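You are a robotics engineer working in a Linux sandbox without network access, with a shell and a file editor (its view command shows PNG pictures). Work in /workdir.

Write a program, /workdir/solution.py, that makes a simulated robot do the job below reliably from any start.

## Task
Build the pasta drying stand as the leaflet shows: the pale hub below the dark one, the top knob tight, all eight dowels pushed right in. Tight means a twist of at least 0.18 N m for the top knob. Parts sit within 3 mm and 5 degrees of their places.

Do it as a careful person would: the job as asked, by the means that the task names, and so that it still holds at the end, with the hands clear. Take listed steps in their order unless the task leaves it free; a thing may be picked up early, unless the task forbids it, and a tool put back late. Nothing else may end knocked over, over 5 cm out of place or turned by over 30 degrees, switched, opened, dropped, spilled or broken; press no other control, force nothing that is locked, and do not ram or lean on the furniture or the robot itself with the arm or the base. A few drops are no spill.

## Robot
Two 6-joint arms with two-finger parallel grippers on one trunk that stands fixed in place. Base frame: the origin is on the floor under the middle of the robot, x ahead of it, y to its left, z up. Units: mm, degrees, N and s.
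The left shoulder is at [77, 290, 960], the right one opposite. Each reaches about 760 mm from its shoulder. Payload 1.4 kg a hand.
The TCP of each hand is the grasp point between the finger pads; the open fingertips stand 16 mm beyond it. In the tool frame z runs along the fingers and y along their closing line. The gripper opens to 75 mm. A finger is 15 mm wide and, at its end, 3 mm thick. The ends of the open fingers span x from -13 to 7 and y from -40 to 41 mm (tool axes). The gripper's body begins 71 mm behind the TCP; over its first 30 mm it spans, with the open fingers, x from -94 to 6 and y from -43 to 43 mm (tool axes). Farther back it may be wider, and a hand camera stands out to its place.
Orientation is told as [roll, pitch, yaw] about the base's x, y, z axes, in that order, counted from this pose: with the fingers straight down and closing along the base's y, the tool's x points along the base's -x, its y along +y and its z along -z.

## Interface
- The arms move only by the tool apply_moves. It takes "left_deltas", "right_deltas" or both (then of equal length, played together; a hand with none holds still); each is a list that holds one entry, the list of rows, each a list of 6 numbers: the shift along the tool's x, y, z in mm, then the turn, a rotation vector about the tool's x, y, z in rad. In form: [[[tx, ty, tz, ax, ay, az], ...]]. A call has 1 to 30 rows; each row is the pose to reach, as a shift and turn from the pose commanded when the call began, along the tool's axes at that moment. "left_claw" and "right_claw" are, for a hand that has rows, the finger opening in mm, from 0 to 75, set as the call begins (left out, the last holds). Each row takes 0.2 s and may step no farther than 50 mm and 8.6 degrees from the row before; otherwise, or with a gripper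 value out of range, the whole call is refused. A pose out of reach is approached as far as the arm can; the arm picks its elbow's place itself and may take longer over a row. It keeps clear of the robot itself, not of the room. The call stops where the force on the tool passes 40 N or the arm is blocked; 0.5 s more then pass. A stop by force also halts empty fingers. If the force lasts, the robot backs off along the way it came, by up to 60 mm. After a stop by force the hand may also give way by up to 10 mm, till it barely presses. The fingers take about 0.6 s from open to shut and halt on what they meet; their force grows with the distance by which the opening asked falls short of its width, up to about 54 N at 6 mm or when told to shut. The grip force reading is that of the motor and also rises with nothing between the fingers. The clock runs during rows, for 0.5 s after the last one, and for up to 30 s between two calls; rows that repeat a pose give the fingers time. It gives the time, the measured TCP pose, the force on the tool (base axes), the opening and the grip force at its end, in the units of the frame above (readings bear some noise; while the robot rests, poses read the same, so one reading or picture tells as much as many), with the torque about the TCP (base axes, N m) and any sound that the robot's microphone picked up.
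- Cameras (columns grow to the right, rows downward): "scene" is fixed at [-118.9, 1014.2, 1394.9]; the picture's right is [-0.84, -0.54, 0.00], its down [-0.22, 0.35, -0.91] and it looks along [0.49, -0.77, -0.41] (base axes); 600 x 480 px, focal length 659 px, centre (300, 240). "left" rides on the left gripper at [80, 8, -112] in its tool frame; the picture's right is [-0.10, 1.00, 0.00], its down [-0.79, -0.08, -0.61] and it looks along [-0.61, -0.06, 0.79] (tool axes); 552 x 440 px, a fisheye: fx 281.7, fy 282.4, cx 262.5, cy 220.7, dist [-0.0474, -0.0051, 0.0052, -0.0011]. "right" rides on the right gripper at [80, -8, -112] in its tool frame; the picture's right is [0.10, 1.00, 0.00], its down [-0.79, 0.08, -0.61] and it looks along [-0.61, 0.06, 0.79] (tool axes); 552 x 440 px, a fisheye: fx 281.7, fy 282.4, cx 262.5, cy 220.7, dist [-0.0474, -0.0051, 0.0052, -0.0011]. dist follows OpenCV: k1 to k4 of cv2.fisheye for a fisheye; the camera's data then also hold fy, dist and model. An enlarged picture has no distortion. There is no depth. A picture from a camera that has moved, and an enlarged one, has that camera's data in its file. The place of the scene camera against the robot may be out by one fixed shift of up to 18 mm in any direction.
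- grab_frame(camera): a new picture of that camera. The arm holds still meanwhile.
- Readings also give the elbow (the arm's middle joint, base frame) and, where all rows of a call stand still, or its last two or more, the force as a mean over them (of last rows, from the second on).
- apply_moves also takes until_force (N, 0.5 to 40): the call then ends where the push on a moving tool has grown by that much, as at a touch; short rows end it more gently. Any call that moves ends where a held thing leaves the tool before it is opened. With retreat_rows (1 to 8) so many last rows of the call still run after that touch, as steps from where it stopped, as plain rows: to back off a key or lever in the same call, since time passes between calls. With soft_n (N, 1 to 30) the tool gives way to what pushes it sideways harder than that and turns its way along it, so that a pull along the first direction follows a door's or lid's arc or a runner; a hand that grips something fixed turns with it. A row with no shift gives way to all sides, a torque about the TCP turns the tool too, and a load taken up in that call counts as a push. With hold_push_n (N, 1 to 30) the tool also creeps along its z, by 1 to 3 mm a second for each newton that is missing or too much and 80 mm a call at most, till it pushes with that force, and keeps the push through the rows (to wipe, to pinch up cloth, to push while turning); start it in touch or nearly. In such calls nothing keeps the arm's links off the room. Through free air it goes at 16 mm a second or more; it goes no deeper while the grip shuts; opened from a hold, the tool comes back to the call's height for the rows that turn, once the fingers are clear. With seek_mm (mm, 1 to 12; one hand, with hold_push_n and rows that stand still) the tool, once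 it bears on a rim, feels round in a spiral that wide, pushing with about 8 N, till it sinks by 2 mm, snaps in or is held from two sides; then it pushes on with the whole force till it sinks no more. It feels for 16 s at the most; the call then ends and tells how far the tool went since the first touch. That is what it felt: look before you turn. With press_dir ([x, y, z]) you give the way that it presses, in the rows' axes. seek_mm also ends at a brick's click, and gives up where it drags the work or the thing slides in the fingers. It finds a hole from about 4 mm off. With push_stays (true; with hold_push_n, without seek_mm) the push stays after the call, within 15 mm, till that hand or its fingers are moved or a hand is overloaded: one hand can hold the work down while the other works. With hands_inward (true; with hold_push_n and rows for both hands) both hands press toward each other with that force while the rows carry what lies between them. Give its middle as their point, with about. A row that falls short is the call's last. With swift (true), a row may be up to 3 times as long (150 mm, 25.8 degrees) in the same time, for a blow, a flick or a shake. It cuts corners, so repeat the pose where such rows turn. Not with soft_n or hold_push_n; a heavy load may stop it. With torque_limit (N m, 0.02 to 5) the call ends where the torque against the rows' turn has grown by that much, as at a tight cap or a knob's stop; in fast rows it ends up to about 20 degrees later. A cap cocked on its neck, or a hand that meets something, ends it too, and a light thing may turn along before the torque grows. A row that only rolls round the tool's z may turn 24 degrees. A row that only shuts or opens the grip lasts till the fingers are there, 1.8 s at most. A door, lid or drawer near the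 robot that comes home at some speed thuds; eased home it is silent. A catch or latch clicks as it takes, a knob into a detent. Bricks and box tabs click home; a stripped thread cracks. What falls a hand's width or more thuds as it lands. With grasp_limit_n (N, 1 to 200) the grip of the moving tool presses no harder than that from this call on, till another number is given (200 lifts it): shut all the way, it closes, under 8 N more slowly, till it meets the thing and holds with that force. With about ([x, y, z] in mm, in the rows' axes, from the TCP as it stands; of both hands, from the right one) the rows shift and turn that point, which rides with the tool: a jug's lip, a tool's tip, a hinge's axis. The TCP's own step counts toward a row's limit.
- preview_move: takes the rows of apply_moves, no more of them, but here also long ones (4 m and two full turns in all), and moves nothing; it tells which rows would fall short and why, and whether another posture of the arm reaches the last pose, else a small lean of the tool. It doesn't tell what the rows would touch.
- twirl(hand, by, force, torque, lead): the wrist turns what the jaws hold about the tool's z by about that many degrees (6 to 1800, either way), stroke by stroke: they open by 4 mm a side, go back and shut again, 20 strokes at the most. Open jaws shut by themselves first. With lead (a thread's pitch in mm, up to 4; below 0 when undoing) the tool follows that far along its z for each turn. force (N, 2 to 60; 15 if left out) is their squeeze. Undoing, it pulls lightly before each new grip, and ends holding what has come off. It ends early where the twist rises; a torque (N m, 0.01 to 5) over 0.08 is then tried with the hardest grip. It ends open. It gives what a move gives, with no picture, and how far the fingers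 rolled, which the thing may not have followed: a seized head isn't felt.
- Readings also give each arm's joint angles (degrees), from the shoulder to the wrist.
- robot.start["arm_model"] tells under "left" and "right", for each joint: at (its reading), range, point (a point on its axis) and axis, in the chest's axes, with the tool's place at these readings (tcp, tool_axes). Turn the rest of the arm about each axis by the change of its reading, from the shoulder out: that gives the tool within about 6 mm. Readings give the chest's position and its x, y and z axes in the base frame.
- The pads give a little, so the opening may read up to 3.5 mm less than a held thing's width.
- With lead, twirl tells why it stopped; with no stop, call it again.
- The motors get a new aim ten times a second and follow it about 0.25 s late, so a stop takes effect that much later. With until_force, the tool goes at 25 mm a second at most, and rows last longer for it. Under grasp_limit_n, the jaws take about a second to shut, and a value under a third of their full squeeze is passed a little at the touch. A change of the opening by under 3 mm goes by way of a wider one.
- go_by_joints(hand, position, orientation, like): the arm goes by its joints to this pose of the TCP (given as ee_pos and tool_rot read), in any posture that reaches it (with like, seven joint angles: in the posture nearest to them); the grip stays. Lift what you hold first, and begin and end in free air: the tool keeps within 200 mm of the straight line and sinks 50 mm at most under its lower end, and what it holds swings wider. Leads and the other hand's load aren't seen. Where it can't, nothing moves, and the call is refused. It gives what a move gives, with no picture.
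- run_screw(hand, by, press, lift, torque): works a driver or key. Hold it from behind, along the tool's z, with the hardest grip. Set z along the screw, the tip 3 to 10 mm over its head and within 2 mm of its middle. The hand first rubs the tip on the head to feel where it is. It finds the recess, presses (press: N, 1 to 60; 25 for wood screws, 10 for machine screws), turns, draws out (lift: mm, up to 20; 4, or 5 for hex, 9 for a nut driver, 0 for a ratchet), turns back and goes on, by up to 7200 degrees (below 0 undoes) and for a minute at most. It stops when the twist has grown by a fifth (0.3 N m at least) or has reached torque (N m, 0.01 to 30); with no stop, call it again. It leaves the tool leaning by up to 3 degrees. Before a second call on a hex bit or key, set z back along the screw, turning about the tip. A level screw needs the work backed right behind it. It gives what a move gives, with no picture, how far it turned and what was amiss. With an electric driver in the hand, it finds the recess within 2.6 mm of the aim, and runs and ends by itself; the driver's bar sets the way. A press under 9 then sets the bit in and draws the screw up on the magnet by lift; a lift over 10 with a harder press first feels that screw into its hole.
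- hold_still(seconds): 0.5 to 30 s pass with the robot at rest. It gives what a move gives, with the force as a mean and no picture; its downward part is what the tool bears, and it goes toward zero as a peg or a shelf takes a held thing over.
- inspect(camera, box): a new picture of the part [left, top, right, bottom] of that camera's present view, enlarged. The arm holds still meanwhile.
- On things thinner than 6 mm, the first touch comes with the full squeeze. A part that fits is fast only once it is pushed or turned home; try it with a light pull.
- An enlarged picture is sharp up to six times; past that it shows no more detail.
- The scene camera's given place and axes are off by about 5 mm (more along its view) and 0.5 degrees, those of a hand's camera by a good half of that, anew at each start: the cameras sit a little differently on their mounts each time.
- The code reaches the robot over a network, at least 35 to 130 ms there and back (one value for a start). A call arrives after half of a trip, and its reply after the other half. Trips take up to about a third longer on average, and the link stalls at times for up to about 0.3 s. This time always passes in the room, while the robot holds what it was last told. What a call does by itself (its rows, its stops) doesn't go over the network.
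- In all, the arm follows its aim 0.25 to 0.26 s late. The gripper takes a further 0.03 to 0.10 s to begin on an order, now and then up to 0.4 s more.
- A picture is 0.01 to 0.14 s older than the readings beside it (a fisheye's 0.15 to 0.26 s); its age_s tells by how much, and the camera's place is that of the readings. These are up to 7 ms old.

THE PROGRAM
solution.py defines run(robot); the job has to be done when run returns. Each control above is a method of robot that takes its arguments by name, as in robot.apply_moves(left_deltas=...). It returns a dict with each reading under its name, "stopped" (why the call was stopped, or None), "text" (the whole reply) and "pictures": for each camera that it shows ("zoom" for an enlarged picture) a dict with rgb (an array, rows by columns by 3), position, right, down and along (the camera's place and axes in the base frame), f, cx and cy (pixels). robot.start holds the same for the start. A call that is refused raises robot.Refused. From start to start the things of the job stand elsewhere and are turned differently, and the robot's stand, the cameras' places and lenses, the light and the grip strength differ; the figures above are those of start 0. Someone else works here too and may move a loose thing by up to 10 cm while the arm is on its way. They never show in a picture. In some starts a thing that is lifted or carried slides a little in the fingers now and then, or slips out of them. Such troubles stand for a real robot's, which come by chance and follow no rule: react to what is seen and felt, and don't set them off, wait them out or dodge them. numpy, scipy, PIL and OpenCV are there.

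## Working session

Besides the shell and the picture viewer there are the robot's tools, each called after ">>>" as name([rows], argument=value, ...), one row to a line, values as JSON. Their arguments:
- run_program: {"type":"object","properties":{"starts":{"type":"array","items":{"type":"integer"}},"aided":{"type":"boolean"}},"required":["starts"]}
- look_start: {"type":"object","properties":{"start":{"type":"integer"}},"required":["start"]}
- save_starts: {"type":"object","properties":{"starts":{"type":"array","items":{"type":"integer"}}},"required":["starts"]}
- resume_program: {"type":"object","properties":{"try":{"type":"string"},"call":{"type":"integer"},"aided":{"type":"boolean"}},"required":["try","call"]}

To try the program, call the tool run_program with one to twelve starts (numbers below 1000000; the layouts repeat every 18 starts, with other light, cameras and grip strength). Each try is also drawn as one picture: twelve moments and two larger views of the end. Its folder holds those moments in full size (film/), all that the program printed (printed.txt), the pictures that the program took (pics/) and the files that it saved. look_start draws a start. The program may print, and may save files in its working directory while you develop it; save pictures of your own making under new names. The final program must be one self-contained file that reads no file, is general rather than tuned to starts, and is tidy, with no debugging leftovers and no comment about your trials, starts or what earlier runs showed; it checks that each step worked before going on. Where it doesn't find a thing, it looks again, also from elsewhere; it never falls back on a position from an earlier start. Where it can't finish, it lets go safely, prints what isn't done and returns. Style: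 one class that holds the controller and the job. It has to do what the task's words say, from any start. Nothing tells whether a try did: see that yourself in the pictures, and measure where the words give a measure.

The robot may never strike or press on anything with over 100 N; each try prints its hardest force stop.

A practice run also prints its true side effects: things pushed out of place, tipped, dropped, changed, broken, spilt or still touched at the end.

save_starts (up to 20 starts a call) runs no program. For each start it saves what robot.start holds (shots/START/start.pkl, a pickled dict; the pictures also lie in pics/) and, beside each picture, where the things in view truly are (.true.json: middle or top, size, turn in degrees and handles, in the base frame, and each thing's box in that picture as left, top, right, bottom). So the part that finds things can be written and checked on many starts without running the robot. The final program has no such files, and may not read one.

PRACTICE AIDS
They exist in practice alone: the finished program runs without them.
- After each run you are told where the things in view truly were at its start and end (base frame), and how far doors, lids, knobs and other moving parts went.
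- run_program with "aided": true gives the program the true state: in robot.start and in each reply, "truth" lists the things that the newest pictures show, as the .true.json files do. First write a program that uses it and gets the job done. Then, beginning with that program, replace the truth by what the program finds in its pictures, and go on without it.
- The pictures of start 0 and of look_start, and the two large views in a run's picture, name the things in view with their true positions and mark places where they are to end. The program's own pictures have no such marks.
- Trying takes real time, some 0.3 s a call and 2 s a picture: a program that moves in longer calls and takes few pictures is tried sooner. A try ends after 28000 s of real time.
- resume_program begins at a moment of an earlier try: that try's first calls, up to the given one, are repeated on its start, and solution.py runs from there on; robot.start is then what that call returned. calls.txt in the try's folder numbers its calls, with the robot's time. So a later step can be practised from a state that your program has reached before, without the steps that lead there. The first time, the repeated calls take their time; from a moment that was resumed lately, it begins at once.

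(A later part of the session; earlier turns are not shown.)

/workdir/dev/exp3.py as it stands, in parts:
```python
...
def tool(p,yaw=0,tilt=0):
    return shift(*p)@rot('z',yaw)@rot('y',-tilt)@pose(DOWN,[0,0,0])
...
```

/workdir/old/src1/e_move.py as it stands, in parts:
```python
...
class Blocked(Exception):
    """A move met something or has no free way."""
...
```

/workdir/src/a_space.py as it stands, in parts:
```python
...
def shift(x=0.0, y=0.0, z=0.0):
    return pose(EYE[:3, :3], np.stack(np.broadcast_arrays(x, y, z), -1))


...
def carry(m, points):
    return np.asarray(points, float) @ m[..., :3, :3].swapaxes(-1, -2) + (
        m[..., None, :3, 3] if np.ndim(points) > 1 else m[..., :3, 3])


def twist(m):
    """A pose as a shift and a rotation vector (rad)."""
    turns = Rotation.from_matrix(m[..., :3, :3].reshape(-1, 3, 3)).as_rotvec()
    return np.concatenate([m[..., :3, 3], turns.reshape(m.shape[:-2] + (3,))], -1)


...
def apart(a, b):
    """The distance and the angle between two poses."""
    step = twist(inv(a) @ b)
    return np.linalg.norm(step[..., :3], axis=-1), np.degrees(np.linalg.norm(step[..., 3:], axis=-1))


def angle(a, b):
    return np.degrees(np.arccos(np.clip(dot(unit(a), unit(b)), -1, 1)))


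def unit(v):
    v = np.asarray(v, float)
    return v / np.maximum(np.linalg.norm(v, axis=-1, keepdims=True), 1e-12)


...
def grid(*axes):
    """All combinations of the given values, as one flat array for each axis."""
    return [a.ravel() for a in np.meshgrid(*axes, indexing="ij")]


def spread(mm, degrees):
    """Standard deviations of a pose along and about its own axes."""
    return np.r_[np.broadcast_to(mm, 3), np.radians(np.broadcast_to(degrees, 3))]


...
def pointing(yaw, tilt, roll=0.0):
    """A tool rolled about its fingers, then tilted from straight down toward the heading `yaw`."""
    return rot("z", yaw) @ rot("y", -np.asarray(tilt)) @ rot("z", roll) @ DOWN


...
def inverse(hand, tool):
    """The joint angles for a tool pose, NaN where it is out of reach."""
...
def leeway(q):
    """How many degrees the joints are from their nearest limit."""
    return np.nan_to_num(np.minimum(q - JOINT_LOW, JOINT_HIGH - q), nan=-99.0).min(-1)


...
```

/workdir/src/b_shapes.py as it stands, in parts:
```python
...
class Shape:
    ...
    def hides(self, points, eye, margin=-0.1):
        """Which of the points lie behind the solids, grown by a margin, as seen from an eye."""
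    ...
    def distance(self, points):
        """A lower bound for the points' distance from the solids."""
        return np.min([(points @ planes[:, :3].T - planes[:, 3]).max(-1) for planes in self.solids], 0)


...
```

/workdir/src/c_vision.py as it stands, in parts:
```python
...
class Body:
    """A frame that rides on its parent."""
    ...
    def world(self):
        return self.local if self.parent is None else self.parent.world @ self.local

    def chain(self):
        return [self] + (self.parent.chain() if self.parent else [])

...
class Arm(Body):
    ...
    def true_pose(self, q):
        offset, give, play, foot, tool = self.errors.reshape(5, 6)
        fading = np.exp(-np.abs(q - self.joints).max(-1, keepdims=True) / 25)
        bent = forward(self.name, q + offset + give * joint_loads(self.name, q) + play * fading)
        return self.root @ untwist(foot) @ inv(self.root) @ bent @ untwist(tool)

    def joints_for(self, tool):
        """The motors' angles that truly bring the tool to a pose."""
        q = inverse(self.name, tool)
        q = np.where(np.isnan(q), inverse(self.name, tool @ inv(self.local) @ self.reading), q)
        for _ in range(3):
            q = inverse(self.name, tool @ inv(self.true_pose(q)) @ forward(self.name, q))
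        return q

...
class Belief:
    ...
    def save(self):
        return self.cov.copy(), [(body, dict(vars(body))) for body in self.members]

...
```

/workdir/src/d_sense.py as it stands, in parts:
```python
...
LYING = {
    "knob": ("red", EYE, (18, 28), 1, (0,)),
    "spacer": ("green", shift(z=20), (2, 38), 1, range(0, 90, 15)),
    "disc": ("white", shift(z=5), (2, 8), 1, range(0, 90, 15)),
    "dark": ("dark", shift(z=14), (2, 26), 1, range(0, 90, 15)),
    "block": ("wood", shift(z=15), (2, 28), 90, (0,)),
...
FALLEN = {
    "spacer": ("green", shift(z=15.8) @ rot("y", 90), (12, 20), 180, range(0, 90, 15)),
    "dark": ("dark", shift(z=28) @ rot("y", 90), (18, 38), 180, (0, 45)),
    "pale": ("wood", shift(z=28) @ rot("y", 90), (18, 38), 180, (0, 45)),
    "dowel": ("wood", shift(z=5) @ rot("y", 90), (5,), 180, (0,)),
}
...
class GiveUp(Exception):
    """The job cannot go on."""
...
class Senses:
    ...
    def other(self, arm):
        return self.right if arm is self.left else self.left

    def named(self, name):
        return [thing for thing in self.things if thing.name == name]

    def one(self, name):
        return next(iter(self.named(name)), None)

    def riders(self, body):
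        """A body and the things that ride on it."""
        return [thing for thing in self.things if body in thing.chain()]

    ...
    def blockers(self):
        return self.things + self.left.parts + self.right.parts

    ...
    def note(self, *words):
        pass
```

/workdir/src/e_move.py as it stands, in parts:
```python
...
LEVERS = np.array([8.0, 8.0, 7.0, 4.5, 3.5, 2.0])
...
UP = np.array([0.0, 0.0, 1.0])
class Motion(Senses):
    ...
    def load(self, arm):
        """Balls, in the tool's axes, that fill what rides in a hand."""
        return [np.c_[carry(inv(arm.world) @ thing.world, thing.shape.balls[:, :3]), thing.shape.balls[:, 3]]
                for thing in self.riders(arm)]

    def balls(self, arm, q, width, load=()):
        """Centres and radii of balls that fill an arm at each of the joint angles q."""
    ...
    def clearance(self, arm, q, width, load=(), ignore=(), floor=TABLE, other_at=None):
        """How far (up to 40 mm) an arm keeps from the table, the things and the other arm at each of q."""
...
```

```bash
cd /workdir; cat > src/f_plan.py <<'EOF'
from e_move import *


def grips(middle, tilts, best_tilt, depths=(6,), headings=range(0, 360, 15), places=(0,), best_place=0, rolls=(0,), rise=0):
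    """Tool poses in a part's axes round the middle of the pinch, and how little each is liked."""
    tilt, depth, heading, place, roll = grid(tilts, depths, headings, places, rolls)
    tools = middle @ shift(z=rise * np.abs(roll)) @ rot("x", roll) @ rot("z", heading) @ shift(place) @ pointing(0, tilt)
    return tools @ shift(z=-depth), (np.abs(np.abs(place) - best_place) / 30 + np.abs(tilt - best_tilt) / 20
                                     + (depth - depths[0]) / 5 + np.abs(roll) * (0.02 + rise / 3))


def turns(step):
    return rot("z", np.arange(0.0, 360, step))


TILTS, LENGTHWISE = (15, 20, 25, 30, 35, 40, 45, 60, 75, 90), (0, 180)
BAR_GRIPS = grips(shift(z=1), range(-15, 46, 15), 0, (5,), LENGTHWISE,
                  [side * place for side in (1, -1) for place in (36, 48, 62, 80, 100, 118)], 36, range(-30, 31, 10), 0.33)
GRIPS = {
    "foot": BAR_GRIPS,
    "cross": BAR_GRIPS,
    "post": grips(shift(z=80) @ rot("y", -90) @ shift(z=1), range(-30, 1, 5), -15, (5,), LENGTHWISE, range(-25, 66, 10), 15),
    "rod": grips(shift(z=50), range(0, 91, 15), 15, (4,)),
    "pale": grips(shift(z=1), TILTS, 35, headings=range(0, 360, 45)),
    "dark": grips(shift(z=1), TILTS, 30, headings=range(0, 360, 45)),
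    "spacer": grips(EYE, TILTS, 30, (4,)),
    "disc": grips(shift(z=2.5), TILTS, 30, (13,)),
    "knob": grips(shift(z=23), TILTS, 40),
    "dowel": grips(rot("y", -90), (16, 24, 32, 40), 32, (7, 10, 14), LENGTHWISE, (-12, 0), 12, range(-40, 41, 5)),
}
WIDTHS = {"foot": 44, "cross": 44, "post": 26, "rod": 16, "pale": 56, "dark": 56, "spacer": 31.5, "disc": 47, "knob": 34,
          "dowel": 10}
FINGERTIPS = np.transpose(grid((-3, 6.4), (-1, 1), 16))
HOVER = 45.0

# Where each part goes: the part that takes it, its possible poses there, where it enters and how far it slides in.
SEATS = {
    "cross": ("foot", rot("z", 90) @ turns(180), shift(z=15), 30.0),
    "post": ("foot", shift(z=15) @ turns(90), shift(z=15), 28.5),
    "rod": ("foot", shift(105, 0, 60.3) @ turns(15), shift(105, 0, 15), 24.7),
    "pale": ("post", shift(z=174) @ turns(90), shift(z=265), 105.0),
    "spacer": ("post", shift(z=208) @ turns(90), shift(z=265), 77.0),
    "dark": ("post", shift(z=242) @ turns(90), shift(z=265), 37.0),
    "disc": ("post", shift(z=261) @ turns(90), shift(z=265), 9.0),
    "knob": ("post", shift(z=266) @ turns(15), shift(z=279.5), 13.5),
}
# The hand's body meets the post's top before the pale hub is down, so the hub slides the rest by itself.
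LET_GO_HEIGHT = {"pale": 35.0}
HOLES = {hub: rot("z", phase) @ turns(90) @ shift(28) @ rot("y", 90) for hub, phase in (("pale", 45), ("dark", 0))}
HOLE_DEPTH = 17.8


class Planner(Motion):

    # ------------------------------------------------------------ choosing grips and poses

    @staticmethod
    def opening(thing):
        return min(WIDTHS[thing.name] + 22, 75)

    def rate(self, arm, tools, width, ignore, least=1.0):
        """A cost for each row of tool poses; infinite if one of them is out of reach or touches something."""
        q = arm.joints_for(tools)
        room, cost = leeway(q).min(-1), np.full(tools.shape[:-3], np.inf)
        ok = (room > 2.5) & (carry(tools, FINGERTIPS * [1, width / 2 + 2, 1])[..., 2].min((-1, -2)) > TABLE - 0.5)
        if ok.any():
            gap = self.clearance(arm, q[ok], width, ignore=ignore, floor=TABLE - 8).min(-1)
            cost[ok] = np.where(gap > least, 6 / room[ok] + 4 / np.maximum(gap, 0.5), np.inf)
        return cost

    def picks(self, arm, thing):
        """The best grips by which an arm can lift a thing, with their costs."""
        if arm.held is thing:
            return inv(thing.local)[None], np.zeros(1)
        tools, cost = GRIPS[thing.name]
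        lifted = shift(z=np.array([0, 20, HOVER])) @ (thing.world @ tools)[:, None]
        cost = cost + self.rate(arm, lifted, self.opening(thing), (thing, self.other(arm)))
        best = np.argsort(cost)[:min(np.isfinite(cost).sum(), 70)]
        return tools[best], cost[best]

    def transfer(self, thing, seats, ways, liking=0.0):
        """The cost, arm, grip and seat that are best for taking a thing to one of some seats by way of poses off it."""
        best = np.inf, None, None, None
        for arm in [arm for arm in self.arms if arm.held is thing] or self.arms:
            tools, cost = self.picks(arm, thing)
            if len(tools) and len(seats) and cost[0] < best[0]:
                placing = seats[:, None] @ ways @ tools[:, None, None]
                cost = cost[:, None] + liking + self.rate(arm, placing, self.opening(thing) - 8, (thing, self.other(arm)))
                i, j = np.unravel_index(cost.argmin(), cost.shape)
                if cost[i, j] < best[0]:
                    best = cost[i, j], arm, tools[i], j
        return best

    def fitting(self, name):
        """The best transfer of a part into its seat."""
        host, seats, _, depth = SEATS[name]
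        ways = shift(z=np.array([LET_GO_HEIGHT.get(name, 0), depth, depth + 35]))
        if name == "knob":
            ways = ways @ rot("z", np.array([-70, 0, 0]))
        return self.transfer(self.one(name), self.one(host).world @ seats, ways)

    def setting_down(self, thing, places, liking=0.0):
        """The best transfer of a thing to one of some places on the table."""
        return self.transfer(thing, places, inv(places[0]) @ shift(z=np.array([0, HOVER])) @ places[0], liking)

    def room(self, shape, places, bodies):
        """How far a shape keeps from each of some bodies at each of some places."""
        centres, radii = carry(places, shape.balls[:, :3]), shape.balls[:, 3]
        return np.array([(body.shape.distance(carry(inv(body.world), centres)) - radii).min(-1) for body in bodies])

    def loose_things(self, *but):
        return [thing for thing in self.things if thing.parent is None and thing.name not in ("block", "dowel", *but)]

    def standing_things(self):
        """What must not be moved."""
        return self.fixtures + [thing for thing in self.things if thing.chain()[-1].name in ("block", "dowel")]

    def choose_site(self):
        """A pose for the foot bar at which both arms can work on the stand and turn it round."""
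        foot, loose = self.one("foot"), self.loose_things("foot")
        x, y, yaw = grid(np.arange(280, 521, 15), np.arange(-210, 211, 15), np.arange(0, 180, 15))
        sites = np.vstack([foot.world[None], shift(x, y, TABLE + 15) @ rot("z", yaw)])
        middle = sites[:, :3, 3]
        turner = min(self.arms, key=lambda arm: apart(arm.root, self.one("knob").world)[0])
        near, far = (np.linalg.norm((middle - arm.root[:3, 3])[:, :2], axis=1) for arm in (turner, self.other(turner)))
        free = np.min([body.shape.distance(carry(inv(body.world), middle)) for body in self.standing_things()], 0)
        inside = -self.table.distance(middle)
        ok = (near < 515) & (far < 580) & (free > 140) & (inside > 95)
        cost = (np.abs(near - 395) / 60) ** 2 + (np.abs(far - 450) / 90) ** 2 + np.maximum(175 - free, 0) / 15
        cost += np.maximum(135 - inside, 0) / 20 + 0.6 * (np.arange(len(sites)) > 0)
        sites, cost = sites[ok], cost[ok]
        across = self.room(SHAPES["cross"], sites @ rot("z", 90), loose)
        across[loose.index(self.one("cross"))] = 99
        gaps = np.minimum(self.room(SHAPES["foot"], sites, loose), across)
        cost += np.where(gaps < 16, 3.5, np.maximum(45 - gaps, 0) / 25).sum(0)
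        best = np.inf, None
        for i in np.argsort(cost)[:12]:
            in_way = [thing for thing, gap in zip(loose, gaps[:, i]) if gap < 16]
            for site in sites[i] @ turns(180):
                if cost[i] < best[0] - 0.5:
                    best = min(best, (cost[i] + self.rehearse(site, in_way), site), key=lambda choice: choice[0])
        self.note("site", best[0], best[1] if best[1] is None else twist(best[1])[[0, 1, 5]] / spread(1, 1)[[0, 1, 5]])
        if best[1] is None:
            raise GiveUp("there is no room for the stand")
        return best[1]

    def rehearse(self, site, gone):
        """How much more than usual the first steps would cost with the foot bar at a site and some things gone."""
        saved, things, foot = self.belief.save(), self.things, self.one("foot")
        self.things = [thing for thing in things if thing not in gone or thing.name in ("cross", "post")]
        costs = [0 if apart(foot.world, site)[1] < 1 > apart(foot.world, site)[0] else self.setting_down(foot, site[None])[0]]
        foot.local = site
        for name in ("cross", "post", "rod"):
            thing = self.one(name)
            costs.append(0 if thing in gone else self.fitting(name)[0])
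            thing.parent, thing.local = foot, SEATS[name][1][0]
        self.belief.load(saved)
        self.things = things
        return np.clip(np.array(costs) - 2, 0, [4, 3, 4, 20]).sum()

    def spare_places(self, thing):
        """Free places on the table, off the stand's site and within easy reach, and how little each is liked."""
        lying = (FALLEN if thing.parent is None and abs(thing.world[2, 2]) < 0.5 and thing.name in FALLEN else LYING)
        rest = lying[thing.name][1]
        x, y, yaw = grid(np.arange(270, 561, 24), np.arange(-480, 481, 24), np.arange(0, 360, 30))
        places = shift(x, y, TABLE) @ rot("z", yaw) @ rest
        reach = np.min([np.hypot(x - arm.root[0, 3], y - arm.root[1, 3]) for arm in self.arms], 0)
        mm, degrees = apart(thing.world, places)
        cost = np.abs(reach - 380) / 80 + mm / 250 + (np.abs(yaw - 180) / -60 + 3 if thing.name == "post" else degrees / 120)
        best = np.argsort(cost)[:3000]
        places, cost = places[best], cost[best]
        others = [body for body in self.things + self.fixtures if body is not thing]
        if self.site is not None:
            others += [Body("foot", self.site), Body("cross", self.site @ rot("z", 90))]
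        gap = np.minimum(self.room(thing.shape, places, others).min(0),
                         10 - self.table.distance(carry(places, thing.shape.balls[:, :3])).max(-1))
        cost = np.where(gap > 22, cost + np.maximum(60 - gap, 0) / 15, np.inf)
        best = np.argsort(cost)[:min(np.isfinite(cost).sum(), 240)][::3]
        return places[best], cost[best]

    def lookouts(self, arm, points, shun, other_at):
        """Joint angles, best first, from which an arm sees points well, if possible not along the direction `shun`."""
        target = points.mean(0)
        yaw, tilt, roll, side, back = grid(range(-135, 136, 15), range(0, 91, 15), (-30, 0, 30), (0, 30), (110, 150, 210))
        q = inverse(arm.name, shift(*target) @ pointing(yaw, tilt, roll) @ shift(-side - 15, 0, -back))
        q = q[leeway(q) > 6]
        q = q[self.clearance(arm, q, 75) > 28]
        q = q[self.clearance(arm, q, 75, ignore=self.things, other_at=other_at) > 24]
        eyes = carry(arm.true_pose(q), arm.camera.local[:3, 3])
        cost = np.linalg.norm(eyes - target, axis=1) / 100 + np.abs(q - arm.joints) @ LEVERS / 1500
        cost += np.abs(angle(eyes - target, UP) - 55) / 30 + 3 * np.abs(unit(eyes - target) @ unit(shun))
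        for body in self.blockers():
            if arm not in body.chain() and len(eyes):
                back = inv(body.world)
                for point in carry(back, points):
                    cost += 4 / len(points) * body.shape.hides(carry(back, eyes), point)
        return q[np.argsort(cost)]

    def round_knob(self, arm, headings, tilt):
        """Tool poses that pinch the knob on the stand, at headings counted from the way from the arm's shoulder."""
        x, y, z = self.one("knob").world[:3, 3]
        ahead = np.degrees(np.arctan2(y - arm.root[1, 3], x - arm.root[0, 3]))
        return shift(x, y, z + 23) @ pointing(ahead + np.asarray(headings, float), tilt) @ shift(z=-6)

    def knob_stroke(self, arm):
        """The tilt, and the first and the last heading, of the widest clockwise stroke that an arm has on the knob."""
        headings, strokes = np.arange(0, 51, 5), []
        for tilt in (38, 44, 32):
            tools = self.round_knob(arm, np.array([headings, -headings]), tilt)[..., None, :, :]
            free = np.isfinite(self.rate(arm, tools, 50, self.riders(self.one("post"))))
            free &= leeway(arm.joints_for(tools))[..., 0] > 4
            first, last = 5 * (free.cumprod(1).sum(1) - 1)
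            strokes.append((tilt, first, -last))
        tilt, first, last = max(strokes, key=lambda stroke: stroke[1] - stroke[2])
        if first - last < 20:
            raise Blocked("no room to turn the knob")
        return tilt, first, last

    def dowel_seat(self, arm, hub, tool, turn=0.0):
        """The cost, mouth and seat of the hub's empty hole that suits a grip best, were the stand turned by an angle."""
        taken = [dowel.local[:3, 3] for dowel in self.named("dowel") if dowel.parent is hub]
        mouths = np.array([mouth for mouth in HOLES[hub.name] if all(angle(mouth[:3, 3], at) > 45 for at in taken)])
        hole, roll = grid(range(len(mouths)), np.arange(0, 360, 10))
        seats, flip = mouths[hole] @ shift(z=80 - HOLE_DEPTH) @ rot("z", roll), rot("x", 180 * (tool[2, 2] > 0))
        tools = hub.world @ rot("z", turn) @ seats[:, None] @ shift(z=np.array([0, 20, 48])) @ flip @ tool
        holder = self.other(arm)
        cost = self.rate(arm, tools, 20, [holder, *self.named("dowel")] if turn else [holder, arm.held], 4)
        cost += np.abs(np.degrees(np.arcsin(tools[:, 0, 2, 1]))) / 60 + 9 * (tools[:, 0, 2, 2] > 0)
        ok = np.isfinite(cost)
        if ok.any():
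            gap = self.clearance(arm, arm.joints_for(tools[ok, 0]), 20, ignore=self.things, other_at=self.knob_hold(holder))
            cost[ok] += np.where(gap > 14, (40 - gap) / 30, np.inf)
        best = cost.argmin()
        return cost[best], mouths[hole[best]], seats[best] @ flip

    def knob_hold(self, arm):
        """The joint angles at which an arm holds the stand steady by its knob."""
        return arm.joints_for(self.round_knob(arm, 8 * SIDE[arm.name], 36))
EOF
```

```text
(no output)
```

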